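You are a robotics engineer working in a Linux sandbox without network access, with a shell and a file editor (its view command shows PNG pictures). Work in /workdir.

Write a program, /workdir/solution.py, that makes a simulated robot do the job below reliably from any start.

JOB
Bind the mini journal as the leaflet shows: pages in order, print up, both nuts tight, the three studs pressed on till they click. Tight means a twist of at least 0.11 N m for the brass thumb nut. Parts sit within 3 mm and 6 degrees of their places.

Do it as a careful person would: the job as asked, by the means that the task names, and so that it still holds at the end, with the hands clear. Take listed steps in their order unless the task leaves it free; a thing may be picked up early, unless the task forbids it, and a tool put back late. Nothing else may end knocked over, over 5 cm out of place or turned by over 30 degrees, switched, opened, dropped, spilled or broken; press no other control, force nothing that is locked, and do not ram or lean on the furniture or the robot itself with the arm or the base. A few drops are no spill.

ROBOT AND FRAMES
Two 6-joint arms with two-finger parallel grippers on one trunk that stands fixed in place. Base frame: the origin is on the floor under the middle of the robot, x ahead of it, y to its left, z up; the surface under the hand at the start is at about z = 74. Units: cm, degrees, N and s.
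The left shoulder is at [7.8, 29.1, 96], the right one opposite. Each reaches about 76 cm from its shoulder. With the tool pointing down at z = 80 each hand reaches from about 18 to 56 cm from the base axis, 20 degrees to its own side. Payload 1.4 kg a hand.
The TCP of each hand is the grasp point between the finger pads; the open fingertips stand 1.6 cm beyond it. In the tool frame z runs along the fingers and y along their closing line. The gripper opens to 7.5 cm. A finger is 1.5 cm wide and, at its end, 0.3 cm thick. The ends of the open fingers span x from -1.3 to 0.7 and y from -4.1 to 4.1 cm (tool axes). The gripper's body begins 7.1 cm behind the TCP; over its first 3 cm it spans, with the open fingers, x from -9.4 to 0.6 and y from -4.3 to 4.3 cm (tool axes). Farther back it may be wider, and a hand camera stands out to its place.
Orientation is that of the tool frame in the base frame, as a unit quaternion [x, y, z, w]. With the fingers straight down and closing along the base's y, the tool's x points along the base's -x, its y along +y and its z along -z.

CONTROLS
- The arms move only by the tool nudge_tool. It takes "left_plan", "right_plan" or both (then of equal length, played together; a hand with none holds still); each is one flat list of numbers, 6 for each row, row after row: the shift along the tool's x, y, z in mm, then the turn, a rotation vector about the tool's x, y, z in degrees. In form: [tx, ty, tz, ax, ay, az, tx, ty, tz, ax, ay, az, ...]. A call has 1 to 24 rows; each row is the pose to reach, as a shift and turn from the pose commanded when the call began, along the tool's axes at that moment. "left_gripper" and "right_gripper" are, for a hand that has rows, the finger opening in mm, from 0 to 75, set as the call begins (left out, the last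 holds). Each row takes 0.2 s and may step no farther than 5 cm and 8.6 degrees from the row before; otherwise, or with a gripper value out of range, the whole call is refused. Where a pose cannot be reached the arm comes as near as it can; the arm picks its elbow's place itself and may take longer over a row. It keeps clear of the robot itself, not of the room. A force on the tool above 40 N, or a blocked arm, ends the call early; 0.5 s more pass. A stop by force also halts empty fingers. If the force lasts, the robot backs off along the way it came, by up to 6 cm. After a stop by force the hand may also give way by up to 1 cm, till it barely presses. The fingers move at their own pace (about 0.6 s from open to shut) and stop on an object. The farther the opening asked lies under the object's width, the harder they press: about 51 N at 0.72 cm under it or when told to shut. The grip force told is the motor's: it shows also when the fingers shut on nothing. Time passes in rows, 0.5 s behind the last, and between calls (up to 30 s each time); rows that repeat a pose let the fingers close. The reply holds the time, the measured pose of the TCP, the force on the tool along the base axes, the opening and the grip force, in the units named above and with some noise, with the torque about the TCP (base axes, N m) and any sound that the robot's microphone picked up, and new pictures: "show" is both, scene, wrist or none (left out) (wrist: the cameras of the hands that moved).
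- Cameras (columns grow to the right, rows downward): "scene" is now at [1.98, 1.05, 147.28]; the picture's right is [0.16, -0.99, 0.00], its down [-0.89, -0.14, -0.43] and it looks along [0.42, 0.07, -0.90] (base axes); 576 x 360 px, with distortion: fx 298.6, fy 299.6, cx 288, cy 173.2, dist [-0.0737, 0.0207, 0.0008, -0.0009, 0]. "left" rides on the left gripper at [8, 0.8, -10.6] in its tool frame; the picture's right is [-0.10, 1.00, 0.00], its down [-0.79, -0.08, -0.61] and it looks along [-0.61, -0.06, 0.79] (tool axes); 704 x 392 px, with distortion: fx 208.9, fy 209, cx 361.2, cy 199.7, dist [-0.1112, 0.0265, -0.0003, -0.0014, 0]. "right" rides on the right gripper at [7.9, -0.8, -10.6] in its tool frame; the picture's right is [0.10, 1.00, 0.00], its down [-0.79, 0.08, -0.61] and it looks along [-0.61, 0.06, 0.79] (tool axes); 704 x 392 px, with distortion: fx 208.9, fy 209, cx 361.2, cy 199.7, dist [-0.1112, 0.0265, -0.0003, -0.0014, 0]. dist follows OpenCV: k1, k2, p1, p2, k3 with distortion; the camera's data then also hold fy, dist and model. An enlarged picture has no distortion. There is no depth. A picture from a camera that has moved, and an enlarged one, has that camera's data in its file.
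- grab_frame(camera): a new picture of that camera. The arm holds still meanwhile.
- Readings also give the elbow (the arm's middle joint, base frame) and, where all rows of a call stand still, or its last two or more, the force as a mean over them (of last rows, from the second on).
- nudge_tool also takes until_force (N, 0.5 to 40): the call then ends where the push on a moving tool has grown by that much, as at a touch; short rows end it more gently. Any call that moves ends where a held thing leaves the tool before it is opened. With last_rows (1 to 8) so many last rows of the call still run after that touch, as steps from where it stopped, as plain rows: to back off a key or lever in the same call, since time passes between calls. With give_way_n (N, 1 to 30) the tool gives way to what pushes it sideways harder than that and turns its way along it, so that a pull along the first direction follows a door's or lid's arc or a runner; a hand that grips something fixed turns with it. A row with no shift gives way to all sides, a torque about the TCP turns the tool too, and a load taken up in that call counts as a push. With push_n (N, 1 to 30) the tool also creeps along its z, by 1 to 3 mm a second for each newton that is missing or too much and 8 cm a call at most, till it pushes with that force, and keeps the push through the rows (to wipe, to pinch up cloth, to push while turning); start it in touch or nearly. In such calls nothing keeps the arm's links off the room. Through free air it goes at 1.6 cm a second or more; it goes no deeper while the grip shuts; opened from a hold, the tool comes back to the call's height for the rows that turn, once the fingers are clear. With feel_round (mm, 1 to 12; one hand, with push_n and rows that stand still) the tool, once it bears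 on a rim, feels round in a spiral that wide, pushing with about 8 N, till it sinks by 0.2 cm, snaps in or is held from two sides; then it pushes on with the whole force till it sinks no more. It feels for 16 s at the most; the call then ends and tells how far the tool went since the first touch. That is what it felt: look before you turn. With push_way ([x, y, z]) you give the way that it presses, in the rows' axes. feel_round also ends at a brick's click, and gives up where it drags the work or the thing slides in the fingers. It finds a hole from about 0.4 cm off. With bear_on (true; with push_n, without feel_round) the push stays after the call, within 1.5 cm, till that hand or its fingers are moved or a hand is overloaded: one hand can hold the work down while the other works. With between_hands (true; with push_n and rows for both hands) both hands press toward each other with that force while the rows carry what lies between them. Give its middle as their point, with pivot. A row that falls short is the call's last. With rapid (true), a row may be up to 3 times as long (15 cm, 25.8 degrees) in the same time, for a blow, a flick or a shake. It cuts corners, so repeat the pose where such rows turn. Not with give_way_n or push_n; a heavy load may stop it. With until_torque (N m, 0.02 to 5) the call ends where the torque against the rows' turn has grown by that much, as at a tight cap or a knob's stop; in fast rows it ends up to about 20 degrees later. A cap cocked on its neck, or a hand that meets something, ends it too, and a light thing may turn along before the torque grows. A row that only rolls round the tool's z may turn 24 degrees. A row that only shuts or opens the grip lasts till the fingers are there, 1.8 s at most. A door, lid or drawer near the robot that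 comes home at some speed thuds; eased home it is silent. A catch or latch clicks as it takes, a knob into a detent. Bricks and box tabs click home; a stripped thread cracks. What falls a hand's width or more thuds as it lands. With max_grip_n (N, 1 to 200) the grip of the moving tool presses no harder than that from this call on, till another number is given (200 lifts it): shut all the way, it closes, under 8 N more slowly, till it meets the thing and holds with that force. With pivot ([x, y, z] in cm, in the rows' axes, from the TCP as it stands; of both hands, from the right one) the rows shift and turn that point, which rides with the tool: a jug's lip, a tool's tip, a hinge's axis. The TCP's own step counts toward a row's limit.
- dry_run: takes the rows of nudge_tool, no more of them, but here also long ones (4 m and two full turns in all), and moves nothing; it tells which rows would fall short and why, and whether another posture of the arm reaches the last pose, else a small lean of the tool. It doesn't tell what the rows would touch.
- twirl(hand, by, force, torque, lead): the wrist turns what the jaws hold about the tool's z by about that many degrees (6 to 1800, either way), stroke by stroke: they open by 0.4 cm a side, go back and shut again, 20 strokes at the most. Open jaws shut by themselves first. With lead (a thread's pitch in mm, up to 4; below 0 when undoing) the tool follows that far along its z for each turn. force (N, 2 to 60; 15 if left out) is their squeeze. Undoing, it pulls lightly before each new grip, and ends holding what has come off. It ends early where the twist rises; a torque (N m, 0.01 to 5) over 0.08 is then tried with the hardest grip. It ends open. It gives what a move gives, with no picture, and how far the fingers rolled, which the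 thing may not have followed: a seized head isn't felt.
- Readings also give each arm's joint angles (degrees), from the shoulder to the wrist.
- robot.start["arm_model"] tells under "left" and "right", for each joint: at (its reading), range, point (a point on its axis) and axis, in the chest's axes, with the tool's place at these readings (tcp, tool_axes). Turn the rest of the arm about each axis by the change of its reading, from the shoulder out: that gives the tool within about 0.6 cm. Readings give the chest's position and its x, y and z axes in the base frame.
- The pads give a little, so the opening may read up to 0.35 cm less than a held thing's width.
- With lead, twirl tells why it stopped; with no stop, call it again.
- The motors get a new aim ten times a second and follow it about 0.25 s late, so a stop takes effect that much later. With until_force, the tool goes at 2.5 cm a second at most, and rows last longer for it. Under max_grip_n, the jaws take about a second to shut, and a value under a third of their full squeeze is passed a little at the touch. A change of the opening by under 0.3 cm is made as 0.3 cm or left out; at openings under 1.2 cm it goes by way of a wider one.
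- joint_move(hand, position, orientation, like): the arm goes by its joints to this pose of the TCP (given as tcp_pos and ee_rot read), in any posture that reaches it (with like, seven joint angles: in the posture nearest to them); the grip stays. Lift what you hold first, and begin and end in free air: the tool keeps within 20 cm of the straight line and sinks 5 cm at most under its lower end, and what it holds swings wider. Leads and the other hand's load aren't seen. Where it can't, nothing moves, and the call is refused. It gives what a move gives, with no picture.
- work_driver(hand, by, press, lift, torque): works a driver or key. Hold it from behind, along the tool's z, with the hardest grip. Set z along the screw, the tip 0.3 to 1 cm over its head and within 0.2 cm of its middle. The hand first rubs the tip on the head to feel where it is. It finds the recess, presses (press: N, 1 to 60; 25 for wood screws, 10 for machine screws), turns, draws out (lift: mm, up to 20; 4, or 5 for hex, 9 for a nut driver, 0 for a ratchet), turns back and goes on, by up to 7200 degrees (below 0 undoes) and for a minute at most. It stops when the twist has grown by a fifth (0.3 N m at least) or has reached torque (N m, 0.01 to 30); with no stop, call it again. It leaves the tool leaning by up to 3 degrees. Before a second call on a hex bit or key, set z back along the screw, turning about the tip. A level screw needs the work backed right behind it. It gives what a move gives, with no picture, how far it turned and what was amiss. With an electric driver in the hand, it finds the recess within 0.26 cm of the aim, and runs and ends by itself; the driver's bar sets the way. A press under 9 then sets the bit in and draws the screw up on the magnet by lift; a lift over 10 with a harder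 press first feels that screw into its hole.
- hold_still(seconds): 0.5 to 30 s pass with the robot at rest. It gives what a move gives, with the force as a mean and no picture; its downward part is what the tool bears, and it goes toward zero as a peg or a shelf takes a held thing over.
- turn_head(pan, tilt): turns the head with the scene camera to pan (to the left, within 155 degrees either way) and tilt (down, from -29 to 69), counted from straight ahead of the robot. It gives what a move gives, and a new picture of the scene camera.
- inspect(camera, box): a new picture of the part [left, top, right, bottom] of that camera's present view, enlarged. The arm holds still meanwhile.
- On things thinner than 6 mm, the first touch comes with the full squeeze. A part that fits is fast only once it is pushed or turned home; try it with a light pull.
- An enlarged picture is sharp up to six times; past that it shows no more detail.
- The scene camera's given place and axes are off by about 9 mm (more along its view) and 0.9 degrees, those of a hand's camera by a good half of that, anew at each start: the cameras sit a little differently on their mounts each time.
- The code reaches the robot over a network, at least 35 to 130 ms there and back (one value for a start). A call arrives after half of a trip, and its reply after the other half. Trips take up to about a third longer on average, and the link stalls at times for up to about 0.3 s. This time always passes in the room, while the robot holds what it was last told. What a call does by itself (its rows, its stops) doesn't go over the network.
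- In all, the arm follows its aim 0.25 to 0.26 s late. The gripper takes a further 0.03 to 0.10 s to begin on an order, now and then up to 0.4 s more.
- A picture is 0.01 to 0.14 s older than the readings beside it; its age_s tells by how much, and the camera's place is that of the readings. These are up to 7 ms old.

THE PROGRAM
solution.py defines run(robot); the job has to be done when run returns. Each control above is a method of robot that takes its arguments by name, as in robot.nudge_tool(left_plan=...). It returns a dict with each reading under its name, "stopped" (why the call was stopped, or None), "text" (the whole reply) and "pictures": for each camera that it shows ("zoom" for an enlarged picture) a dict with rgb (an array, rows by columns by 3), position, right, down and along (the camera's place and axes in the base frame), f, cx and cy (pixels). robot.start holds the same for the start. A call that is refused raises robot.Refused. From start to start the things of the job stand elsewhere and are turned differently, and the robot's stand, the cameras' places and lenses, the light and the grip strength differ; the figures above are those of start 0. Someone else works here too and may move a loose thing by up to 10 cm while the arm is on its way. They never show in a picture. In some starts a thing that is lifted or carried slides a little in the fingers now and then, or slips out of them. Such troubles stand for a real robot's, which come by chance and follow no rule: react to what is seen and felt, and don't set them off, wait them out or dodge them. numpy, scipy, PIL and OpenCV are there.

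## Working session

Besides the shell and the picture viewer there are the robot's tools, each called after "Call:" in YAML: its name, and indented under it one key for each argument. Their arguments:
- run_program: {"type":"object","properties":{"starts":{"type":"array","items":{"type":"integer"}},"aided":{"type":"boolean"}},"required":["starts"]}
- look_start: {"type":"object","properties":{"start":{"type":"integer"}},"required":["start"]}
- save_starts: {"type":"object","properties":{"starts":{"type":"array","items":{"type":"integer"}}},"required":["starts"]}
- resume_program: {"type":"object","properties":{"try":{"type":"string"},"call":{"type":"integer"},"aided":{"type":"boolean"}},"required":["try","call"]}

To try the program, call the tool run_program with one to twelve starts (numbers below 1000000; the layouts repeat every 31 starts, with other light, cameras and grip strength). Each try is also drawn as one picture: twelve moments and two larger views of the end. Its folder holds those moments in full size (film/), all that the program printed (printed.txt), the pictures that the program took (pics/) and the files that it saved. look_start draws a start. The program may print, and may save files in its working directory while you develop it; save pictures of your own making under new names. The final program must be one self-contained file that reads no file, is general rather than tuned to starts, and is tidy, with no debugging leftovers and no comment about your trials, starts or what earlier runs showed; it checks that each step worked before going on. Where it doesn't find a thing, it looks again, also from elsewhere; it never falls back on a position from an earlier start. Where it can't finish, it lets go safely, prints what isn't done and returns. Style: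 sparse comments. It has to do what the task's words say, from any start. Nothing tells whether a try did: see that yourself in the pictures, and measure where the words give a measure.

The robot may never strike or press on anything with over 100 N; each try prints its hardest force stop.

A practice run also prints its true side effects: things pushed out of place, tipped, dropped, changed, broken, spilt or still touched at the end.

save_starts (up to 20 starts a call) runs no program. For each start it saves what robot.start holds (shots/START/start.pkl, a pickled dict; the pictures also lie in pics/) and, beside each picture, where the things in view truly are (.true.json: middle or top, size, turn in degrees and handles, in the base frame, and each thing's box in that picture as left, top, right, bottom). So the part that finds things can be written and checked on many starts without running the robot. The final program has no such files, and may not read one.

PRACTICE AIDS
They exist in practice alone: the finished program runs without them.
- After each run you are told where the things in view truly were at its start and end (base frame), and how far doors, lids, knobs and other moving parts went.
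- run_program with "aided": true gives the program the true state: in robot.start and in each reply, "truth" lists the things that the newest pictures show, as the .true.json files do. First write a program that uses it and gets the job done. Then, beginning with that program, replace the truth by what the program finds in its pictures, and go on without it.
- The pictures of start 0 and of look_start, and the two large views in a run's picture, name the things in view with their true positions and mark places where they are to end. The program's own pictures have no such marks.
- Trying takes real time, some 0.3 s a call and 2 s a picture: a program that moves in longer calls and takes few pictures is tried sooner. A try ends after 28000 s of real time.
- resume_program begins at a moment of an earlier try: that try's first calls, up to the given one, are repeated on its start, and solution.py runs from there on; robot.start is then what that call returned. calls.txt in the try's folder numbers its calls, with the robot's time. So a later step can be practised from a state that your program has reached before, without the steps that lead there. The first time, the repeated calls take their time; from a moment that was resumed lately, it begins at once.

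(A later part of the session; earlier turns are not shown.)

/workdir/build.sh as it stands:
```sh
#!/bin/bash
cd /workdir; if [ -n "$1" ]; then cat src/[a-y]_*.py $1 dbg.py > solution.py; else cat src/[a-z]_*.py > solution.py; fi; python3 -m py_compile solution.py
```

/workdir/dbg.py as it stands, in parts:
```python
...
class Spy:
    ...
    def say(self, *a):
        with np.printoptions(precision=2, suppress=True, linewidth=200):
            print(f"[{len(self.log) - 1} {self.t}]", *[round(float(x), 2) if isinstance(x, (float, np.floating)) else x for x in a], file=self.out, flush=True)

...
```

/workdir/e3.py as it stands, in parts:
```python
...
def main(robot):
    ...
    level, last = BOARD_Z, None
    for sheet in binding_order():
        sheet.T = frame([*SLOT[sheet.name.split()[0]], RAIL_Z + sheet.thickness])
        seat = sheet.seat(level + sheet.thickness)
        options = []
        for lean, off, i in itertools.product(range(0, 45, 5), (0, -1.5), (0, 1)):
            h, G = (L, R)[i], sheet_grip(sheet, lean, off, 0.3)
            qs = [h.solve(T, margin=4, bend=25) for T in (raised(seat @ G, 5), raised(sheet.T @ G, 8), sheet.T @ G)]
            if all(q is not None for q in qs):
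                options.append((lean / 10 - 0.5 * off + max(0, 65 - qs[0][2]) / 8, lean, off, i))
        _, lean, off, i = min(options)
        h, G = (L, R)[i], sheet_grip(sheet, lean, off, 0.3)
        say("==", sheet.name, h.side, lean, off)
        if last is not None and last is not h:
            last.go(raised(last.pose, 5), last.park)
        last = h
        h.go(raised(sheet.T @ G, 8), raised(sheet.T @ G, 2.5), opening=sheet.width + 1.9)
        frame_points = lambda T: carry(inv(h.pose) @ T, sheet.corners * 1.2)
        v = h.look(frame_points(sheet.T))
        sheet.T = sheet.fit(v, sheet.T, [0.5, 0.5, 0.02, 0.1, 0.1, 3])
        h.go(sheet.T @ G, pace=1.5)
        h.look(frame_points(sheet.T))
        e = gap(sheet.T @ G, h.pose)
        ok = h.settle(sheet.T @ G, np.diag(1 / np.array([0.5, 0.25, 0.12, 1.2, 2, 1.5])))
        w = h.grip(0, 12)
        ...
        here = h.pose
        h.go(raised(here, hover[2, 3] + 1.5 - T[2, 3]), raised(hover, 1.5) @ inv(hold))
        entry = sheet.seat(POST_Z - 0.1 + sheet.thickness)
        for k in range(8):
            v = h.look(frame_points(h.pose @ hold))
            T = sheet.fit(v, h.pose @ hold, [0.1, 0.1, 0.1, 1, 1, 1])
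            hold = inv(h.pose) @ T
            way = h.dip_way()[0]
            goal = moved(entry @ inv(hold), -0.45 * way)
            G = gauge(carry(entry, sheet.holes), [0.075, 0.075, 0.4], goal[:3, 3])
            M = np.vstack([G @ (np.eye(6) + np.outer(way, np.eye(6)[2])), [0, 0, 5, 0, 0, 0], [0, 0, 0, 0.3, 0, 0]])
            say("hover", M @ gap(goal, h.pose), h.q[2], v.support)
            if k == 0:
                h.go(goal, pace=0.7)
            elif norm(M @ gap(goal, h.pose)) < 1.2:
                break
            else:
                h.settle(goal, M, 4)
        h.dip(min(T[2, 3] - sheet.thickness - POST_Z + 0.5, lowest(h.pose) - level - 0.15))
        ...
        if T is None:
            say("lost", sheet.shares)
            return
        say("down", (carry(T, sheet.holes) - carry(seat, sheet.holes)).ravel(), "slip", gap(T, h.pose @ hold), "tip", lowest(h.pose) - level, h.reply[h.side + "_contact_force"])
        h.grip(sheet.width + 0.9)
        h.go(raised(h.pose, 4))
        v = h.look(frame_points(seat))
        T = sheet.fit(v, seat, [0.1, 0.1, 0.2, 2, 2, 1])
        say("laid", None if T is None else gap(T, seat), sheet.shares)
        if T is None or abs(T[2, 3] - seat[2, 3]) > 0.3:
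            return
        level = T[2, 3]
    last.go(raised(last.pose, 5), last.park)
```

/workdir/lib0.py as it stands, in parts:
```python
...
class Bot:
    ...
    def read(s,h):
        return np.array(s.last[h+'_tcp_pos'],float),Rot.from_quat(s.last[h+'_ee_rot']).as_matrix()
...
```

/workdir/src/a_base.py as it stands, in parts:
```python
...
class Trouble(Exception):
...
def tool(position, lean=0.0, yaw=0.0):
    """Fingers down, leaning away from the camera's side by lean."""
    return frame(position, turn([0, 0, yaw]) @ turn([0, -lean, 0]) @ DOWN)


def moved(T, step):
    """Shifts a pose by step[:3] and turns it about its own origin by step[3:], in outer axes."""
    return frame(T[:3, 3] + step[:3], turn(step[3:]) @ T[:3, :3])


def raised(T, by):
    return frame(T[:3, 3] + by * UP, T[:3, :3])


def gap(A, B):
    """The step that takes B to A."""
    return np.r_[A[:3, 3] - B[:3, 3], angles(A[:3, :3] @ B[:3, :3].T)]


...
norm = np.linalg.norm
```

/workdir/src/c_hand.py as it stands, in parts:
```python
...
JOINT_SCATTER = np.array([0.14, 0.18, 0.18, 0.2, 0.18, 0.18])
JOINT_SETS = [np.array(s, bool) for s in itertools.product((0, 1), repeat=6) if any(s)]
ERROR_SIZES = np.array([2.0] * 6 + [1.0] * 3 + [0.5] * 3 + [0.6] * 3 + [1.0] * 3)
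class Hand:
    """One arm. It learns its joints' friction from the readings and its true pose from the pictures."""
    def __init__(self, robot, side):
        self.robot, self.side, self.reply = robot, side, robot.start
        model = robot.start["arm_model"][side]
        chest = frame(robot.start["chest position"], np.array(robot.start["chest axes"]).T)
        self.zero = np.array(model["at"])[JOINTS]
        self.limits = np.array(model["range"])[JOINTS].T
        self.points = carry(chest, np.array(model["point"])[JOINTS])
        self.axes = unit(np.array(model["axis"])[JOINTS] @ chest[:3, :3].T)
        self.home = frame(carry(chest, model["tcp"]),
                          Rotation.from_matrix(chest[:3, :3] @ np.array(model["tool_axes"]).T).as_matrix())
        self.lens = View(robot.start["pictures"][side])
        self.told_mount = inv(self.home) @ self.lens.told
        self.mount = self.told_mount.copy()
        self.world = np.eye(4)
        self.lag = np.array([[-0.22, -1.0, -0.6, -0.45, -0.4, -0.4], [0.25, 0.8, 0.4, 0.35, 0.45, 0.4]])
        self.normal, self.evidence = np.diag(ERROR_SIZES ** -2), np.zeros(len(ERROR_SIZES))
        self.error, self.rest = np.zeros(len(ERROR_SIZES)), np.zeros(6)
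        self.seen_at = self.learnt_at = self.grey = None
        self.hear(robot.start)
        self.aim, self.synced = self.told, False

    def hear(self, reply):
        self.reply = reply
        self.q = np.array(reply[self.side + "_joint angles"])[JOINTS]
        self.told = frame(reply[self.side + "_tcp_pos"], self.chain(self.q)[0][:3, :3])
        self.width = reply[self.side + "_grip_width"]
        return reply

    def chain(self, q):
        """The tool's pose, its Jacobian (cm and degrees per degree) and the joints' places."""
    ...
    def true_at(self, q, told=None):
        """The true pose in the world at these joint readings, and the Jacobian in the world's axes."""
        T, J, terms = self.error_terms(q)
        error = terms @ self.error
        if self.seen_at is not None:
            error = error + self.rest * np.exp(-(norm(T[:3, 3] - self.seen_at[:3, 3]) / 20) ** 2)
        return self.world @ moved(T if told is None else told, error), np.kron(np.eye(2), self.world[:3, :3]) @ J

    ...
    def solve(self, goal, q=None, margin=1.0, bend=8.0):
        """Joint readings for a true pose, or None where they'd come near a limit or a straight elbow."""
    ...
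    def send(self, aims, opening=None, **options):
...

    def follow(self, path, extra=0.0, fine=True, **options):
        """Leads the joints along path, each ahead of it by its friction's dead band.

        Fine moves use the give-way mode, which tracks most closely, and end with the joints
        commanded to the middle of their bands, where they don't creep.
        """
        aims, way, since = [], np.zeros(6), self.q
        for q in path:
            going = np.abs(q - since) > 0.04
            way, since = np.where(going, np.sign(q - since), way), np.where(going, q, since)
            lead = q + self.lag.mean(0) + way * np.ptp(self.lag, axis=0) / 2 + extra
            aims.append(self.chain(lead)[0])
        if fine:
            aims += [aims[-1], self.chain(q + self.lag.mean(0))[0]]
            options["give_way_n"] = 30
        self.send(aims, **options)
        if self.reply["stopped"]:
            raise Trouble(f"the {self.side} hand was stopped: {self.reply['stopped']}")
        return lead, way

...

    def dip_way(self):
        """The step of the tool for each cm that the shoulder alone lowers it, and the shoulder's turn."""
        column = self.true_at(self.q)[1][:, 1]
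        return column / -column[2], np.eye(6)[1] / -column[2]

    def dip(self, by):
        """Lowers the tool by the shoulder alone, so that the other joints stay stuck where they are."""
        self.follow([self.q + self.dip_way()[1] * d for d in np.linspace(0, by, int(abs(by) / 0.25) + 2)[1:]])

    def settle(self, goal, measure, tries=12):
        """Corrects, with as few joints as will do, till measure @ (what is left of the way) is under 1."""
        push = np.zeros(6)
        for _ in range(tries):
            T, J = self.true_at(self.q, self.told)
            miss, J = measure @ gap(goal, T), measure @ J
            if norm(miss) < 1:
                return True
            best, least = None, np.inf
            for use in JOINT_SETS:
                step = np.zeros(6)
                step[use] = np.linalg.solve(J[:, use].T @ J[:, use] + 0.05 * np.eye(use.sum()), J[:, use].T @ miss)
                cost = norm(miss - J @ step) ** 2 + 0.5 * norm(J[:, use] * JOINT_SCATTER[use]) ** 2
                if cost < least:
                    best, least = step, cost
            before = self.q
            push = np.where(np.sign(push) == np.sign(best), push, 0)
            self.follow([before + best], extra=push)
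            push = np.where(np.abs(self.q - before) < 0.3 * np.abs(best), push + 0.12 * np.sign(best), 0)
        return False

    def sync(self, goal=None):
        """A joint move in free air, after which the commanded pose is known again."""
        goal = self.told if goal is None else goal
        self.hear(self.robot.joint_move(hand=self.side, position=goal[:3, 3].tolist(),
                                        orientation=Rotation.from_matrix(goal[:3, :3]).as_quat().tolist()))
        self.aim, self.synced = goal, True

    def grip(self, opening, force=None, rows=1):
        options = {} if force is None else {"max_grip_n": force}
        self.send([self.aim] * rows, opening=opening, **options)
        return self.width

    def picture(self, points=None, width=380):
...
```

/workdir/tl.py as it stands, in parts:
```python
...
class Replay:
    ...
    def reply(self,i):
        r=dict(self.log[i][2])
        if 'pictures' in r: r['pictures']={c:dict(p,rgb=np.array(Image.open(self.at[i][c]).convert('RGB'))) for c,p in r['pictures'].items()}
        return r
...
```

Call:
run_program:
  starts: [17]
  aided: true

```text
start 17: the program ran to its end; ended at 218 s after 189 calls; force stops 0; side effects: jn brown is still touched; picture: runs/023_start17/film.png
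truly, at the start (base frame, cm): red page middle [35.0, 31.5, 75.8], turned -90.0 degrees; yellow page middle [50.0, -5.4, 75.8], turned -90.0 degrees; blue page middle [50.0, 40.5, 75.8], turned -90.0 degrees; brown page middle [35.0, -14.5, 75.8], turned -90.0 degrees; pink page middle [50.0, 22.5, 75.8], turned -90.0 degrees; green page middle [35.0, 40.6, 75.8], turned -90.0 degrees; orange page middle [35.0, -5.5, 75.8], turned -90.0 degrees; purple page middle [50.0, 31.6, 75.8], turned -90.0 degrees; teal page middle [35.0, 22.5, 75.8], turned -90.0 degrees; rose-printed cover middle [50.0, -14.5, 76.0], turned -90.0 degrees; dark spine strip middle [50.0, -23.0, 75.8], turned -90.0 degrees; red cover stud middle [30.1, 14.9, 75.3], turned 119.0 degrees; green cover stud middle [32.9, 3.7, 75.3], turned -95.0 degrees; brass thumb nut middle [58.7, 1.0, 74.8], turned -92.0 degrees; brass thumb nut middle [54.7, 7.5, 75.6], turned -84.0 degrees; journal back board middle [42.5, 8.5, 79.5], turned -90.0 degrees
truly, at the end (base frame, cm): red page middle [42.5, 8.4, 78.2], turned -90.0 degrees; yellow page middle [42.4, 8.5, 78.4], turned -90.0 degrees; blue page middle [42.5, 8.4, 78.5], turned -90.0 degrees; brown page middle [35.0, -14.8, 75.9], turned -90.0 degrees; pink page middle [50.0, 22.5, 75.8], turned -90.0 degrees; green page middle [35.0, 40.6, 75.8], turned -90.0 degrees; orange page middle [35.0, -5.5, 75.8], turned -90.0 degrees; purple page middle [50.0, 31.6, 75.8], turned -90.0 degrees; teal page middle [35.0, 22.5, 75.8], turned -90.0 degrees; rose-printed cover middle [50.0, -14.5, 76.0], turned -90.0 degrees; dark spine strip middle [50.0, -23.0, 75.8], turned -90.0 degrees; red cover stud middle [30.1, 14.9, 75.3], turned 119.0 degrees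; green cover stud middle [32.9, 3.7, 75.3], turned -95.0 degrees; brass thumb nut middle [58.7, 1.0, 74.8], turned -92.0 degrees; brass thumb nut middle [54.7, 7.5, 75.6], turned -84.0 degrees; binding block middle [42.5, 8.5, 76.6], turned -90.0 degrees
EXC <run_path>.Trouble: the left hand can't get there
```

```bash
cd /workdir; d=$(ls -d runs/* | tail -1); cat $d/dbg.txt | cut -c1-150 | tr -s ' '
```

```text
[15 21.6] == red page left 0 0
[21 29.4] pick [ 0.02 0.07 0.05 0.07 -0.16 0.31] True 5.56 [ 0.01 -0.1 -0. 0.11 -0.02 -0.05] depth 0.35 [0.8 0.8 1. 1. 0.75 0.81]
[24 34.0] hover [ 7.21 -3.99 -0.48 7.21 -4.09 0.27 -7.14 -0.04] 73.0 55
[26 35.9] hover [-1.92 0.72 0.09 -1.92 0.99 -0.07 0.24 0.01] 74.9 50
[31 41.0] hover [-1.69 0.12 0.08 -1.69 0.47 -0.09 0.89 -0.06] 75.3 50
[36 46.1] hover [ 0.26 -0.07 0.16 0.26 -0.15 -0.17 1.33 -0.09] 76.6 51
[41 51.4] hover [-1.29 0.61 0.23 -1.29 0.83 -0.17 1.86 0.01] 76.9 49
[46 56.5] hover [-1.01 0.64 0.25 -1.01 0.92 -0.16 1.83 0.06] 77.2 49
[51 61.6] hover [-1.3 0.32 0.29 -1.3 -0.1 -0.24 1.76 -0.02] 77.4 49
[56 66.8] hover [-0.93 0.9 0.37 -0.93 0.29 -0.28 1.52 0.04] 78.0 48
[62 73.5] dip [-0.1 0.01 -0.47 -0.1 0.08 -0.71] slip [-0.02 0.01 -0.15 0.63 3.79 0.6 ] [-0.8, -0.3, -0.1]
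[64 75.9] down [ 0.11 -0.03 0.54 0.11 -0.04 0.41] slip [-0. 0.02 -0.09 -0.24 2.98 -0.07] tip 0.2 [-1.1, -0.2, -1.1]
[67 78.8] laid [ 0.1 -0.06 0.02 0.27 -0.42 0.3 ] [0.73 0.7 1. 0.94 0.69 0.62]
[67 78.8] == yellow page left 25 0
[78 92.6] pick [-0.07 0.27 -0.28 0.31 0.38 -0.01] True 5.4 [ 0. -0.22 -0. -0.01 0.06 0.15] depth 0.2 [1. 1. 1. 1. 1. 1.]
[80 95.9] hover [10.06 0.29 -0.4 10.06 1.12 0.27 -5.99 -0.15] 106.9 55
[82 97.8] hover [ 0.73 2.23 0.01 0.73 2.46 -0.01 0.48 -0.01] 108.5 57
[87 102.9] hover [-0.95 -1.11 -0. -0.95 -0.91 -0.14 0.34 -0.23] 108.4 56
[91 106.8] hover [ 0.55 0.79 0. 0.55 0.36 -0.05 0.4 -0.09] 108.4 59
[96 111.9] hover [-1.01 1.32 0.05 -1.01 0.57 -0.11 0.31 -0.07] 108.5 56
[101 117.0] hover [ 2.05 1.42 -0.02 2.05 0.9 0. 0.55 -0.06] 108.5 59
[106 122.2] hover [ 0.48 0.55 -0. 0.48 0.56 -0.07 0.44 -0.13] 108.5 59
[108 124.2] dip [-0.11 0.01 -0.4 -0.11 0.02 -0.43] slip [ 0. -0. -0.01 0.13 0.07 0.02] [-0.1, -0.3, 0.2]
[110 126.5] down [-0.07 -0.01 0.34 -0.07 -0.01 0.35] slip [ 0. -0. -0. 0.09 -0.04 -0. ] tip 0.13 [0.4, 0.2, 0.0]
[113 129.6] laid [-0.01 0.02 0.08 0.22 -3.22 0.32] [0.97 0.83 1. 0.94 0.81 0.5 ]
[113 129.6] == blue page left 0 0
[125 144.9] pick [-0.04 0.35 0.12 0.21 0.33 0.07] True 5.56 [ 0. -0.1 -0.02 -0.1 0.1 0.22] depth 0.3 [0.97 0.93 1. 1. 0.94 1. ]
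[128 149.8] hover [ 9.65 -0.29 -0.45 9.65 -0.49 0.31 -5.54 0.03] 74.5 65
[130 151.6] hover [-0.04 1.1 0.05 -0.04 1.12 -0.06 2.38 -0.11] 76.9 58
[135 157.1] hover [ 0.27 1.18 0.31 0.27 1.59 -0.24 2.25 0. ] 79.1 59
[140 162.2] hover [ 0.82 1.28 0.53 0.82 1.05 -0.62 1.92 -0.31] 81.5 59
[145 167.4] hover [-1.32 1.16 0.82 -1.32 1.77 -0.96 2.03 -0.44] 82.4 58
[150 172.5] hover [ 0.86 1.28 1.07 0.86 1.74 -0.91 2.19 0.07] 84.3 57
[155 177.6] hover [ 1.47 1.22 1.08 1.47 1.25 -1.22 1.73 -0.47] 86.3 56
[160 182.7] hover [ 0.87 1.07 1.23 0.87 0.49 -1.18 1.71 -0.15] 87.7 56
[166 189.6] dip [-0.14 -0.12 -0.88 -0.22 -0.14 0.21] slip [-0.02 -0. 0.01 0.07 0.42 0.04] [-0.1, 1.1, 0.9]
[168 191.9] down [-0.04 -0.07 0.08 -0.1 -0.09 1.02] slip [-0.02 -0. 0.05 0.41 1.8 0.15] tip 0.06 [-1.1, 1.8, -0.3]
[171 194.5] laid [-0.01 -0.02 -0.2 0.47 0.2 -0.03] [0.97 0.97 1. 0.89 0.75 0.88]
[171 194.5] == brown page left 15 0
[189 217.7] pick [ 0.27 0.32 0.06 -0.18 -0.04 0.19] False 5.4 [ 0.07 -0.24 0.01 -0.32 -0.16 0.08] depth 0.3 [0.47 0.2 1. 0.94 0.12 0.56]
[189 217.7] Traceback (most recent call last):
 File "solution.py", line 810, in run
 main(spy)
 ~~~~^^^^^
 File "solution.py", line 734, in main
 h.go(raised(here, hover[2, 3] + 1.5 - T[2, 3]), raised(hover, 1.5) @ inv(hold))
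 ~~~~^^^^^^^^^^^^^^^^^^^^^^^^^^^^^^^^^^^^^^^^^^^^^^^^^^^^^^^^^^^^^^^^^^^^^^^^^^^
 File "solution.py", line 447, in go
 raise Trouble(f"the {self.side} hand can't get there")
<run_path>.Trouble: the left hand can't get there
```

```bash
cd /workdir; cat > t9.py <<'E'
from tl import *
exec(open('e3.py').read())
r=Replay(23); say=lambda *a:None
old=Hand.follow
def fo(self,path,extra=0.,**k):
    q0=self.q; lead,way=old(self,path,extra,**k)
    if 24<r.i<47 or 129<r.i<146 or 172<r.i: print(r.i,len(path),'want',np.round(path[-1]-q0,1),'err',np.round(self.q-path[-1],1),'mid',np.round(self.lag.mean(0),1) if r.i in (25,130,173) else '',np.round(np.ptp(self.lag,axis=0)/2,1) if r.i in (25,130,173) else '', np.round(self.q) if r.i in (25,130,175) else '')
    return lead,way
Hand.follow=fo
try: main(r)
except (Done,Trouble) as e: print(e)
E
python3 t9.py | tr -s ' '
```

```text
25 3 want [ 0. 0.6 2.1 -3.4 0.2 0. ] err [ 0.1 0.1 -0.2 -0.2 0.1 0.1] mid [ 0. -0.1 -0.1 -0. 0. -0. ] [0.3 0.8 0.5 0.5 0.5 0.4] [28. 46. 75. 55. 89. 29.]
27 1 want [ 0. -0.3 0.4 0. 0. 0.1] err [ 0.1 0.3 -0.4 0. 0. 0.2] mid 
28 1 want [ 0. -0.2 0.3 0. 0. -0.4] err [ 0. 0.2 -0. 0. -0.1 0.1] mid 
29 1 want [ 0. -0.3 0.2 0. 0.3 0. ] err [ 0. 0.3 -0.1 0. 0. 0. ] mid 
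30 1 want [ 0. -0.2 0. 0. 0. 0. ] err [ 0. 0.1 0. -0.1 0.1 0. ] mid 
32 1 want [ 0. -0.4 0.3 0. 0. 0.4] err [ 0.1 0.4 0.2 -0.3 0.1 -0.1] mid 
33 1 want [ 0. -0.5 0. 0. 0. 0. ] err [ 0. 0.4 0. -0.2 -0.1 0. ] mid 
34 1 want [ 0. -0.6 0.2 0. 0. 0. ] err [ 0. 0.2 0.6 -0.4 0. 0. ] mid 
35 1 want [ 0. -0.4 0. 0. 0. 0. ] err [ 0. 0.3 0. -0.2 0. 0. ] mid 
37 1 want [ 0. -0.4 0. 0. 0. 0. ] err [ 0. 0.4 0. -0.2 0. 0. ] mid 
38 1 want [ 0. -0.5 0.1 0. 0. 0. ] err [ 0. 0.5 -0.1 0.1 0.1 0. ] mid 
39 1 want [ 0. -0.4 0. 0. 0. 0. ] err [ 0. 0.3 0. -0.1 0. 0. ] mid 
40 1 want [ 0. -0.4 0.2 0. 0. -0.2] err [ 0. 0.4 0.1 -0.4 0. 0.1] mid 
42 1 want [ 0. -0.7 0.2 0. 0. 0. ] err [ 0. 0.7 -0.2 0. 0. 0. ] mid 
43 1 want [ 0. -0.6 0.2 0. 0. -0.3] err [ 0. 0.6 -0.1 -0.1 -0.1 0.2] mid 
44 1 want [ 0. -0.6 0.3 0. 0. 0. ] err [-0.1 0.4 -0.1 -0.2 0.1 0.1] mid 
45 1 want [ 0. -0.6 0.2 0. 0. 0. ] err [ 0.1 0.6 -0.2 0. 0. 0. ] mid 
131 1 want [ 0. -0.7 0. 0. 0. -0.6] err [ 0.1 0.5 0.2 -0.4 0.1 0.5] mid 
132 1 want [ 0. -0.9 0.4 0. 0.3 0. ] err [ 0.1 0.2 0.7 -0.5 -0. 0.1] mid 
133 1 want [ 0. -0.5 -0.2 0. 0.3 0. ] err [ 0.1 0.4 0.2 -0.5 0. 0.1] mid 
134 1 want [ 0. -0.7 0.3 0. 0.3 0. ] err [ 0.1 0.2 0.6 -0.7 -0.2 0. ] mid 
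136 1 want [ 0. -0.6 0. 0. 0.3 0. ] err [ 0.2 0.6 0.3 -0.3 -0. 0. ] mid 
137 1 want [ 0. -0.8 0.2 0. 0.5 0.3] err [ 0.1 0.1 0.8 -0.7 0.1 0.5] mid 
138 1 want [ 0. -0.6 -0.2 0. 0.3 -0.3] err [ 0.2 0.5 0.4 -0.5 0.2 0.5] mid 
139 1 want [ 0. -0.8 0.2 0. 0.3 -0.4] err [ 0.2 0.1 0.7 -0.7 0. 0.4] mid 
141 1 want [ 0. -0.6 0. 0. 0.3 0. ] err [ 0.2 0.5 0.3 -0.4 0.1 0.1] mid 
142 1 want [ 0. -0.7 0. 0. 0.4 -0.3] err [ 0.3 0.4 0. -0.1 0.4 0.3] mid 
143 1 want [ 0. -0.5 0.2 0. 0.5 0. ] err [ 0.1 0.4 0.3 -0.4 0.1 0. ] mid 
144 1 want [ 0. -0.6 0. 0. 0. -0.2] err [ 0.1 0.5 0.1 -0.3 0.1 0.3] mid 
174 3 want [-0.4 -0.1 5.3 -5.9 -0.2 -0.6] err [ 0.4 0.9 -1.8 1.1 0.1 0.3] mid 
176 1 want [-0.6 0. 0. 0. -0.3 -0.4] err [ 0.6 0.3 -1.3 0. 0.1 0.5] mid 
177 1 want [-0.5 0. 0.4 0.9 0. -0.3] err [ 0.3 0.5 -1.6 0.8 0. 0.3] mid 
178 1 want [-0.4 0. 0.8 -0.3 -0.2 -0.4] err [ 0.3 0.4 -1.6 0.6 0. 0.3] mid 
179 1 want [-0.4 0. 0.6 0. 0. -0.5] err [ 0.3 0.4 -1.2 0.4 0. 0.2] mid 
180 1 want [-0.4 0. 0.6 0. -0.2 -0.3] err [ 0.3 0.4 -1.2 0.6 0.2 0.3] mid 
181 1 want [-0.3 0. 0.4 0. -0.3 -0.2] err [ 0.2 0.6 -1.6 0.7 -0.1 0. ] mid 
182 1 want [-0.3 0. 0.5 0. 0. -0.1] err [ 0.2 0.9 -2.4 1. 0. 0.1] mid 
183 1 want [-0.3 0. 0.6 0.3 -0.2 0. ] err [ 0.2 0.5 -1.3 0.4 -0. 0.1] mid 
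184 1 want [-0.3 0. 0.3 0. 0. -0.4] err [ 0.5 0.7 -1.7 0.6 0. 0.4] mid 
185 1 want [-0.4 0. 0.2 0.6 -0.2 -0.2] err [ 0.2 1.5 -2.3 0.5 -0. 0.2] mid 
186 1 want [-0.3 -1.5 2.2 -0.4 0. -0.3] err [ 0.3 1.4 -1.9 0.2 0. 0.2] mid 
187 1 want [-0.2 -1.5 2.2 -0.4 0. -0.2] err [ 0.2 1.2 -2.4 0.8 0. 0.1] mid 
the left hand can't get there
```

```bash
cd /workdir; cat > t9.py <<'E'
from tl import *
exec(open('e3.py').read())
r=Replay(23); say=lambda *a:None
old=Hand.send
def se(self,aims,opening=None,**k):
    rep=old(self,aims,opening,**k)
    t=[l for l in rep['text'].split('\n') if not l.startswith(('left_','right_','chest','head','time','left joints','right joints'))]
    if self.side=='left' and (t or r.i%6==0 or 171<r.i<176): print(r.i,len(aims),'fine' if 'give_way_n' in k else 'plain',gap(self.told,self.aim),t)
    return rep
Hand.send=se
try: main(r)
except (Done,Trouble) as e: print(e)
E
python3 t9.py | tr -s ' ' | cut -c1-260
```

```text
6 7 fine [ 0.05 0.09 -0.08 0.31 0.01 0.34] []
18 5 fine [-0.26 -0.07 -0.08 -0.09 0.44 -0.26] []
30 3 fine [-0.04 -0. -0.23 0.16 0.15 0.06] []
42 3 fine [-0.08 0.01 -0.46 0.25 0.52 0.05] []
48 3 fine [-0.14 0.03 -0.41 0.25 0.52 0.1 ] []
54 3 fine [-0.1 0.04 -0.36 0.11 0.31 0.28] []
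60 3 fine [-0.04 -0.01 -0.42 0.18 0.41 0.13] []
66 5 fine [ 0.01 0.01 -0.38 0.07 0.16 -0.05] []
72 3 fine [-0.07 -0.02 -0.09 0.11 0.17 0.04] []
84 3 fine [ 0. -0.1 -0.14 -0.06 0.1 0.06] []
90 3 fine [-0.09 -0.05 -0.21 0.12 0.35 0.05] []
102 3 fine [ 0.04 -0.07 -0.13 -0.01 0.09 0.15] []
114 10 plain [ 0.07 -0.7 -0.04 -0.06 -0.59 0.17] []
120 3 fine [ 0.07 -0.4 -0.18 -0.09 0.14 -0.04] []
126 11 plain [-0.29 -0.14 -0.12 -0.33 -0.43 -0.04] []
132 3 fine [-0.34 -0.04 -0.64 0.21 0.52 -0.04] []
138 3 fine [-0.25 -0.17 -0.67 0.35 0.35 0.33] []
144 3 fine [-0.16 -0.13 -0.61 0.24 0.38 0.12] []
156 3 fine [-0.17 -0.15 -0.58 0.1 0.34 -0.05] []
162 3 fine [-0.25 -0.11 -0.6 0.15 0.31 -0.04] []
172 14 fine [-0.41 -0.23 -0.56 0.54 0.28 0.23] []
174 5 fine [-0.38 -0.3 -0.33 0.25 0.21 -0.12] []
180 3 fine [-0.26 -0.36 -0.03 -0.03 -0.16 -0. ] []
186 3 fine [-0.22 -0.47 -0.62 -0.23 -0.04 -0.09] []
the left hand can't get there
```

```bash
cd /workdir; cat > e4.py <<'E'


def main(robot):
    Hand(robot, "right").sync(tool([28, -36, 100]))
    h = Hand(robot, "left")
    P = tool([42, 8, 88], 0)
    q = h.solve(P)
    rnd = np.random.default_rng(1)
    F = dict(give_way_n=30)
    def line(a, b, n):
        return [h.chain(a + (b - a) * k / n)[0] for k in range(1, n + 1)]
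    def probe(tag):
        E = []
        for s in (1, -1):
            d = s * np.array([2, 3, 3, 3, 3, 3])
            h.send([h.chain(q - d)[0]] + line(q - d, q, 4), **F)
            E.append(q - h.q)
        say(tag, "mid", np.mean(E, 0), "half", (E[0] - E[1]) / 2)
    h.sync(P)
    probe("sync")
    probe("again")
    for r in range(2):
        for k in range(12):
            c = h.chain(q + rnd.normal(0, 1, 6))[0]
            h.send([c, c, h.chain(q)[0]], **F)
        probe("fine small")
    h.sync(P)
    for r in range(2):
        for k in range(3):
            h.send([tool([35 + 4 * k, 32, 86], 10)], **F)
            h.send([P], **F)
        probe("fine long")
    h.sync(P)
    for r in range(3):
        for k in range(2):
            h.send([tool([35 + 4 * k, 32, 86], 10)])
            h.send([P])
        probe("plain long")
    for r in range(2):
        h.sync(tool([35 + 4 * r, 32, 86], 10))
        h.sync(P)
        probe("joint")
    for a in (1.5, 2.0, 2.5):
        for s in (-1, 1):
            q0 = h.q
            h.send(line(q0, q0 + s * a * np.eye(6)[1], 3) + [h.chain(q0 + s * a * np.eye(6)[1])[0]], **F)
            say("j2", s * a, h.q - q0)
            h.send([h.chain(h.q)[0]], **F)
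E
./build.sh e4.py
```

```text
(no output)
```

Call:
run_program:
  starts: [17]
  aided: true

```text
start 17: the program ran to its end; ended at 136 s after 90 calls; force stops 0; side effects: none; picture: runs/024_start17/film.png
truly, at the start (base frame, cm): red page middle [35.0, 31.5, 75.8], turned -90.0 degrees; yellow page middle [50.0, -5.4, 75.8], turned -90.0 degrees; blue page middle [50.0, 40.5, 75.8], turned -90.0 degrees; brown page middle [35.0, -14.5, 75.8], turned -90.0 degrees; pink page middle [50.0, 22.5, 75.8], turned -90.0 degrees; green page middle [35.0, 40.6, 75.8], turned -90.0 degrees; orange page middle [35.0, -5.5, 75.8], turned -90.0 degrees; purple page middle [50.0, 31.6, 75.8], turned -90.0 degrees; teal page middle [35.0, 22.5, 75.8], turned -90.0 degrees; rose-printed cover middle [50.0, -14.5, 76.0], turned -90.0 degrees; dark spine strip middle [50.0, -23.0, 75.8], turned -90.0 degrees; red cover stud middle [30.1, 14.9, 75.3], turned 119.0 degrees; green cover stud middle [32.9, 3.7, 75.3], turned -95.0 degrees; brass thumb nut middle [58.7, 1.0, 74.8], turned -92.0 degrees; brass thumb nut middle [54.7, 7.5, 75.6], turned -84.0 degrees; journal back board middle [42.5, 8.5, 79.5], turned -90.0 degrees
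truly, at the end (base frame, cm): red page middle [35.0, 31.5, 75.8], turned -90.0 degrees; yellow page middle [50.0, -5.4, 75.8], turned -90.0 degrees; blue page middle [50.0, 40.5, 75.8], turned -90.0 degrees; brown page middle [35.0, -14.5, 75.8], turned -90.0 degrees; pink page middle [50.0, 22.5, 75.8], turned -90.0 degrees; green page middle [35.0, 40.6, 75.8], turned -90.0 degrees; orange page middle [35.0, -5.5, 75.8], turned -90.0 degrees; purple page middle [50.0, 31.6, 75.8], turned -90.0 degrees; teal page middle [35.0, 22.5, 75.8], turned -90.0 degrees; rose-printed cover middle [50.0, -14.5, 76.0], turned -90.0 degrees; dark spine strip middle [50.0, -23.0, 75.8], turned -90.0 degrees; red cover stud middle [30.1, 14.9, 75.3], turned 119.0 degrees; green cover stud middle [32.9, 3.7, 75.3], turned -95.0 degrees; brass thumb nut middle [58.7, 1.0, 74.8], turned -92.0 degrees; brass thumb nut middle [54.7, 7.5, 75.6], turned -84.0 degrees; journal back board middle [42.5, 8.5, 79.5], turned -90.0 degrees
```

```bash
cd /workdir; d=$(ls -d runs/* | tail -1); cat $d/dbg.txt | cut -c1-220 | tr -s ' '
```

```text
[4 5.9] sync mid [-0.02 -0.11 -0.38 0.29 -0. 0.08] half [0.2 1. 0.3 0.4 0.3 0.3]
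[6 9.5] again mid [-0.02 -0.41 0.17 -0.16 -0.1 -0.07] half [0.3 0.9 0.65 0.35 0.5 0.45]
[20 27.7] fine small mid [-0.02 -0.16 -0.03 0.09 -0.05 -0.07] half [0.3 1.15 0.05 0.5 0.55 0.45]
[34 46.3] fine small mid [-0.02 -0.26 -0.33 -0.01 -0. 0.08] half [0.3 0.85 0.45 0.2 0.5 0.5 ]
[43 62.1] fine long mid [ 0.03 -0.01 -0.18 0.14 0.05 0.08] half [0.35 1.2 0.1 0.45 0.65 0.5 ]
[51 76.7] fine long mid [ 0.03 -0.01 -0.53 0.24 -0. -0.07] half [0.25 0.9 0.65 0.25 0.4 0.25]
[58 88.4] plain long mid [-0.17 0.39 -0.88 0.39 -0.05 -0.17] half [0.25 1. 0.5 0.3 0.35 0.45]
[64 99.3] plain long mid [ 0.08 0.74 -1.78 0.64 -0.1 0.13] half [0.3 0.85 0.7 0.15 0.5 0.25]
[70 110.2] plain long mid [-0.07 0.84 -1.33 0.34 -0.1 -0.22] half [0.35 1.05 0.35 0.45 0.6 0.4 ]
[74 116.7] joint mid [ 0.03 -0.26 -0.03 -0.11 -0. -0.07] half [0.25 1.15 0.25 0.6 0.4 0.35]
[78 122.9] joint mid [-0.02 -0.11 -0.08 0.09 -0.05 -0.12] half [0.3 1. 0.5 0.4 0.35 0.4 ]
[79 124.3] j2 -1.5 [ 0.1 -0.2 0. 0.1 0.1 0. ]
[81 126.6] j2 1.5 [ 0. 0.8 0.2 -0.2 -0.1 0. ]
[83 128.9] j2 -2.0 [ 0. -0.4 -0.1 0.2 0.1 0. ]
[85 131.2] j2 2.0 [0.1 1.4 0.1 0.1 0. 0. ]
[87 133.4] j2 -2.5 [-0.1 -1.3 -0.2 0.1 0. 0. ]
[89 135.6] j2 2.5 [ 0. 1.6 0.1 -0.1 0. 0. ]
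```

```bash
cd /workdir
python3 - <<'E'
s=open('src/c_hand.py').read()
i=s.index('    def follow('); j=s.index('    def dip_way(')
s=s[:i]+'''    def follow(self, path, learn=True, **options):
        """Leads the joints along path, each ahead of it by its friction's dead band.

        The give-way mode tracks most closely. The last row puts each joint in the middle of its
        band, where it doesn't creep.
        """
        aims, way, since, start = [], np.zeros(6), self.q, self.q
        for q in path:
            going = np.abs(q - since) > 0.04
            way, since = np.where(going, np.sign(q - since), way), np.where(going, q, since)
            aims.append(self.chain(q + self.lag.mean(0) + way * np.ptp(self.lag, axis=0) / 2)[0])
        self.send(aims + [aims[-1], self.chain(q + self.lag.mean(0))[0]], give_way_n=30, **options)
        if self.reply["stopped"]:
            raise Trouble(f"the {self.side} hand was stopped: {self.reply['stopped']}")
        for j in np.nonzero((np.abs(q - start) > 0.1) & (way == np.sign(q - start)) & self.synced & learn)[0]:
            change = 0.25 * np.clip(q[j] - self.q[j], -0.5, 0.5)
            if abs(self.q[j] - start[j]) < 0.05:
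                change = way[j] * max(abs(change), 0.08)
            self.lag[int(way[j] > 0), j] += change
        self.lag = np.clip(self.lag, LAGS - LAG_SPREAD, LAGS + LAG_SPREAD)

    def go(self, *goals, pace=3.0, **options):
        """Moves through the goals in straight lines, at most pace cm a row."""
        path, q, at = [], self.q, self.true_at(self.q)[0]
        for goal in goals:
            step = gap(goal, at)
            count = int(np.ceil(max(norm(step[:3]) / pace, norm(step[3:]) / 6, 1e-6)))
            shares = np.arange(1, count + 1) / count
            if goal is goals[-1]:
                shares = np.r_[shares[:-1], 1 - 0.35 / count, 1]
            for share in shares:
                q = self.solve(moved(at, share * step), q, bend=4.0)
                if q is None:
                    raise Trouble(f"the {self.side} hand can't get there")
                path.append(q)
            at = goal
        self.follow(path, **{"learn": len(path) < 8, **options})

'''+s[j:]
s=s.replace("        push = np.zeros(6)\n","")
i=s.index("            before = self.q\n"); j=s.index("        return False\n",i)
s=s[:i]+"            self.follow([self.q + best])\n"+s[j:]
s=s.replace("self.lag = np.array([[-0.22, -1.0, -0.6, -0.45, -0.4, -0.4], [0.25, 0.8, 0.4, 0.35, 0.45, 0.4]])","self.lag = LAGS.copy()")
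s=s.replace("JOINT_SETS =","LAGS = np.array([[-0.26, -1.15, -0.5, -0.38, -0.47, -0.4], [0.26, 0.85, 0.35, 0.38, 0.45, 0.4]])\nLAG_SPREAD = np.array([0.2, 0.8, 0.6, 0.4, 0.35, 0.35])\nJOINT_SETS =")
s=s.replace("np.linspace(0, by, int(abs(by) / 0.25) + 2)[1:]])","np.linspace(0, by, int(abs(by) / 0.25) + 2)[1:]], False)")
s=s.replace("> 2.2:","> 3:")
i=s.index('    def sync('); j=s.index('    def grip(')
s=s[:i]+'''    def sync(self, goal=None):
        """A joint move in free air to a pose as read, after which the commanded pose is known exactly."""
        goal = self.told if goal is None else goal
        try:
            self.hear(self.robot.joint_move(hand=self.side, position=goal[:3, 3].tolist(),
                                            orientation=Rotation.from_matrix(goal[:3, :3]).as_quat().tolist()))
        except self.robot.Refused:
            return False
        self.aim, self.synced = goal, True
        return True

'''+s[j:]
open('src/c_hand.py','w').write(s)
s=open('e3.py').read()
s=s.replace("[0.075, 0.075, 0.4]","[0.08, 0.08, 0.22]").replace("[0, 0, 5, 0, 0, 0]","[0, 0, 3, 0, 0, 0]").replace("-0.45 * way","-0.55 * way")
s=s.replace("h.go(raised(sheet.T @ G, 8), raised(sheet.T @ G, 2.5), opening=sheet.width + 1.9)","h.go(raised(sheet.T @ G, 8))\n        say('sync', h.sync())\n        h.go(raised(sheet.T @ G, 2.5), opening=sheet.width + 1.9)")
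s=s.replace("if all(q is not None for q in qs):","if all(q is not None for q in qs) and (sheet.T[1, 3] + o[1]) * (1 - 2 * i) > -18:")
s=s.replace('"laid", None if','h.lag[:, :4].ravel(), "laid", None if')
open('e3.py','w').write(s)
E
./build.sh e3.py
```

```text
(no output)
```

Call:
run_program:
  starts: [17]
  aided: true

```text
start 17: the program ran to its end; ended at 349 s after 295 calls; force stops 0; side effects: none; picture: runs/025_start17/film.png
truly, at the start (base frame, cm): red page middle [35.0, 31.5, 75.8], turned -90.0 degrees; yellow page middle [50.0, -5.4, 75.8], turned -90.0 degrees; blue page middle [50.0, 40.5, 75.8], turned -90.0 degrees; brown page middle [35.0, -14.5, 75.8], turned -90.0 degrees; pink page middle [50.0, 22.5, 75.8], turned -90.0 degrees; green page middle [35.0, 40.6, 75.8], turned -90.0 degrees; orange page middle [35.0, -5.5, 75.8], turned -90.0 degrees; purple page middle [50.0, 31.6, 75.8], turned -90.0 degrees; teal page middle [35.0, 22.5, 75.8], turned -90.0 degrees; rose-printed cover middle [50.0, -14.5, 76.0], turned -90.0 degrees; dark spine strip middle [50.0, -23.0, 75.8], turned -90.0 degrees; red cover stud middle [30.1, 14.9, 75.3], turned 119.0 degrees; green cover stud middle [32.9, 3.7, 75.3], turned -95.0 degrees; brass thumb nut middle [58.7, 1.0, 74.8], turned -92.0 degrees; brass thumb nut middle [54.7, 7.5, 75.6], turned -84.0 degrees; journal back board middle [42.5, 8.5, 79.5], turned -90.0 degrees
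truly, at the end (base frame, cm): red page middle [42.5, 8.5, 78.2], turned -90.0 degrees; yellow page middle [42.5, 8.6, 78.4], turned -90.0 degrees; blue page middle [42.5, 8.5, 78.5], turned -90.0 degrees; brown page middle [42.5, 8.6, 78.7], turned -90.0 degrees; pink page middle [42.6, 8.6, 79.0], turned -90.0 degrees; green page middle [42.6, 8.7, 79.1], turned -90.0 degrees; orange page middle [42.5, 8.6, 79.3], turned -90.0 degrees; purple page middle [42.6, 8.6, 79.4], turned -90.0 degrees; teal page middle [42.6, 8.5, 79.6], turned -90.0 degrees; rose-printed cover middle [42.5, 8.5, 80.0], turned -91.0 degrees; dark spine strip middle [42.5, 10.6, 80.7], turned -87.0 degrees; red cover stud middle [30.1, 14.9, 75.3], turned 119.0 degrees; green cover stud middle [32.9, 3.7, 75.3], turned -95.0 degrees; blue cover stud middle [58.2, -15.0, 74.8], turned -23.0 degrees; brass thumb nut middle [58.7, 1.0, 74.8], turned -92.0 degrees; brass thumb nut middle [54.7, 7.5, 75.6], turned -84.0 degrees
```

```bash
cd /workdir; d=$(ls -d runs/* | tail -1); cat $d/dbg.txt | grep -v hover | cut -c1-140 | tr -s ' ' | sed 's/ [0-9.]*\] /] /'
```

```text
[14] == red page left 0 0
[16] sync True
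[22] pick [-0.01 0.08 0. -0.05 -0.09 0.11] True 5.56 [-0.01 -0.09 -0. 0.14 -0.06 -0.37] depth 0.3 [0.77 0.77 1. 1. 0.75 0.8
[28] dip [-0.03 0.01 -0.22 -0.03 0.03 -0.31] slip [ 0.02 0. 0.02 -0.09 0.28 -0.03] [-1.6, 1.1, 0.0]
[30] down [ 0.01 0.01 0.83 -0.02 0.03 0.28] slip [0.03 0. 0.05 0.04 3.93 0.06] tip 0.22 [-2.5, 1.5, 0.2]
[33] [-0.28 -1.11 -0.64 -0.48 0.41 0.76 0.49 0.47] laid [-0.02 0. 0.1 -0.88 -0.76 0.14] [0.73 0.43 1. 0.67 0.44 0.44]
[33] == yellow page left 25 0
[35] sync True
[41] pick [ 0.25 -0.01 0.03 -0.24 -0.23 0.09] True 5.36 [ 0. -0.17 0.02 0.08 0.12 0.05] depth 0.3 [1. 1. 1. 1. 1. 1.]
[49] dip [-0.11 0.02 -0.3 -0.11 0.04 -0.32] slip [ 0.01 -0. -0. 0.15 -0.04 0.02] [1.4, -1.0, -1.3]
[51] down [-0.09 -0. 0.41 -0.09 0.02 0.4 ] slip [ 0. -0. 0. 0.04 -0.07 -0.03] tip 0.09 [-0.7, 1.0, -1.1]
[54] [-0.31 -1.04 -0.71 -0.7 0.41 0.75 0.62 0.58] laid [-0.02 0.04 0.01 0.4 -3.18 0.54] [1. 0.7 1. 0.94 0.75 0.31]
[54] == blue page left 0 0
[56] sync True
[62] pick [ 0.05 0.06 -0.02 0.19 0.01 0.04] True 5.54 [ 0.03 -0.07 -0. -0.12 -0.09 -0.01] depth 0.29 [0.93 0.97 1. 1. 0.94 1.
[86] dip [-0.12 0.09 -0.32 -0.12 0.07 -0.28] slip [ 0. -0.01 0.04 0.81 0.18 0. ] [0.6, -0.8, -0.7]
[88] down [-0.04 0.01 0.37 -0.04 0.01 0.43] slip [-0.02 -0.01 0.05 0.9 0.06 -0.02] tip 0.1 [-0.5, 0.4, 0.3]
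[91] [-0.34 -1.25 -0.63 -0.74 0.43 0.87 0.38 0.59] laid [-0.02 0.02 -0.18 -0.25 0.71 -0.16] [0.9 1. 1. 0.89 0.75 0.81]
[91] == brown page left 15 0
[93] sync True
[101] pick [ 0.04 0.08 -0.35 0.13 0.05 0.24] True 5.4 [ 0.02 -0.08 0. 0.11 -0.1 0.1 ] depth 0.27 [0.9 0.43 1. 1. 1. 0
[117] dip [-0.07 0.02 -0.46 -0.07 0.07 -0.45] slip [ 0.03 0.01 0.02 0.35 -0.76 0.19] [1.1, -0.5, -0.6]
[119] down [ 0.08 -0.08 1.47 0.08 -0.01 1.21] slip [0. 0.01 0.01 0.27 1.8 0.17] tip 1.04 [0.5, 0.2, 3.4]
[122] [-0.37 -1.1 -0.69 -0.38 0.43 0.9 0.31 0.48] laid [ 0.01 0.06 -0.12 0.11 -0.37 0.15] [0.87 0.87 1. 0.56 0.69 0.81]
[122] == pink page left 0 0
[124] sync True
[130] pick [-0.18 0.03 -0.01 -0.13 0.32 0.09] True 5.56 [ 0. -0.04 -0. 0.23 0.22 -0. ] depth 0.25 [0.93 1. 0.94 1. 1. 
[139] dip [-0.1 0.11 -0.31 -0.1 0.1 -0.4 ] slip [-0.01 -0. 0.01 0.75 0.22 0.11] [-0.9, 0.2, -0.6]
[141] down [0.06 0.02 1.29 0.06 0.03 1.29] slip [-0.01 0. 0.02 0.41 -0.1 0.17] tip 1.03 [1.7, -0.4, 3.8]
[144] [-0.41 -1.13 -0.72 -0.46 0.44 1.08 0.35 0.54] laid [ 0.06 0.08 0.01 -0.16 -0.34 0.13] [1. 1. 1. 1. 0.81 0.81]
[144] == green page left 0 0
[146] sync True
[153] pick [ 0.04 0.1 0.14 0.06 -0.26 0.34] True 5.36 [-0.03 -0.14 0. 0.3 0.17 -0.14] depth 0.35 [0.93 0.93 1. 0.83 0.88 
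[161] dip [ 0.08 -0.05 -0.11 0.08 -0.01 -0.16] slip [ 0.01 -0. -0.01 0.34 0.11 0.03] [0.4, -0.4, 0.3]
[163] down [ 0.08 -0.05 1.1 0.08 -0.03 1.1 ] slip [-0.01 0. 0.03 0.05 -0.09 -0.05] tip 0.73 [0.2, -0.4, 2.6]
[166] [-0.46 -1.12 -0.75 -0.54 0.45 0.82 0.51 0.67] laid [ 0.03 0.07 -0.02 1.47 -0.04 -0.03] [0.97 0.97 1. 0.78 0.62 0.81]
[166] == orange page left 0 0
[168] sync True
[174] pick [-0.01 0. -0.08 -0. -0.09 0.12] True 5.52 [-0. -0.08 0.01 -0.02 0.05 -0.1 ] depth 0.27 [0.9 0.87 0.56 0.5 0.81 
[183] dip [-0.11 0.07 -0.38 -0.11 0.12 -0.47] slip [ 0. 0. 0. -0.1 0.05 0.06] [0.2, 0.3, -0.1]
[185] down [-0.04 0.05 0.49 -0.04 0.07 0.41] slip [ 0. -0. -0.01 -0.15 -0. -0.02] tip 0.18 [0.0, 0.5, -0.8]
[188] [-0.46 -1.08 -0.73 -0.7 0.46 0.81 0.59 0.73] laid [-0.04 0.05 -0.09 0.3 0.04 0.18] [0.8 0.8 0.61 0.56 0.69 0.81]
[188] == purple page left 0 0
[190] sync True
[196] pick [ 0.02 0.01 -0. 0.01 0.09 0.15] True 5.4 [ 0. -0.04 -0. 0.01 0.11 -0.29] depth 0.3 [0.87 0.97 0.61 0.89 0.69 0.
[209] dip [-0. 0.05 -0.47 -0.01 0.06 -0.35] slip [ 0.01 -0.01 0.02 1.01 -0.24 0.02] [2.7, -1.2, 0.6]
[211] down [0.05 0.01 0.59 0.05 0.05 0.69] slip [-0. -0.01 0.05 1.09 -0.15 0.03] tip 0.33 [0.2, 0.0, 0.2]
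[214] [-0.46 -1.18 -0.67 -0.62 0.46 0.83 0.46 0.76] laid [0.03 0.02 0.01 0.03 0.4 0.39] [0.93 1. 0.72 1. 0.38 0.56]
[214] == teal page left 0 0
[216] sync True
[222] pick [ 0.03 -0.02 0.03 -0.18 -0.14 0.02] True 5.54 [ 0.02 -0.03 -0.01 0.06 -0.24 -0.04] depth 0.33 [0.83 0.8 0.94 0.72 1. 
[231] dip [-0.14 0.08 -0.45 -0.14 0.12 -0.4 ] slip [-0.01 -0. 0.01 0.25 -0.13 0.02] [-2.2, 0.9, -0.8]
[233] down [ 0.08 -0.04 0.63 0.08 0. 0.65] slip [-0.02 0.01 0.03 0.03 0.2 0.02] tip 0.26 [0.9, -0.8, 0.7]
[236] [-0.46 -1.08 -0.7 -0.57 0.46 0.92 0.35 0.72] laid [ 0.13 -0. 0.14 5.36 0.17 0.18] [0.8 0.8 0.94 0.28 0.69 0.38]
[236] == cover right 35 0
[239] sync True
[246] pick [ 0.05 0.02 0.14 0.01 -0.21 0.09] True 5.72 [ 0.04 0.04 0.06 0.16 -0.07 0.5 ] depth 0.39 [0.8 0.83 0.89 0.95 1. 
[255] dip [-0.01 -0.05 -0.47 -0.01 -0.08 -0.48] slip [ 0.05 -0.05 -0.01 -0.25 -0.21 -0.5 ] [-1.5, -1.4, -0.5]
[257] down [-0.06 -0.02 0.41 -0.06 -0.03 0.36] slip [-0.02 -0.03 0.02 -0.17 -0.07 -0.46] tip 0.01 [-0.5, -0.9, -0.7]
[260] [-0.26 -1.15 -0.52 -0.57 0.31 1.01 0.4 0.42] laid [-0.08 -0.04 -0.18 0.34 0.07 -0.42] [0.9 0.73 0.74 0.68 0.75 0.81]
[260] == spine strip right 40 0
[262] sync True
[269] pick [ 0.02 -0.05 0.25 0.09 -0.28 -0.27] True 1.72 [ 0.02 -0.05 -0.01 -0.03 0.08 -1.01] depth 0.24 [0.77 0.8 0.86 1. 1. 
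[290] dip [ 0.14 0.14 -0.04 0.14 0.15 0.05] slip [ 0.02 -0. 0. 0.05 -0.09 -0.04] [-0.6, -0.6, 0.9]
[292] down [0.24 0.18 0.71 0.23 0.31 1.14] slip [ 0. 0.03 0.02 0.27 -2.45 0.78] tip 0.71 [-0.5, 0.7, 1.4]
[295] [-0.24 -1.32 -0.49 -0.59 0.31 0.86 0.38 0.36] laid None [0.7 0.67 1. 0.71 0.25 0. ]
```

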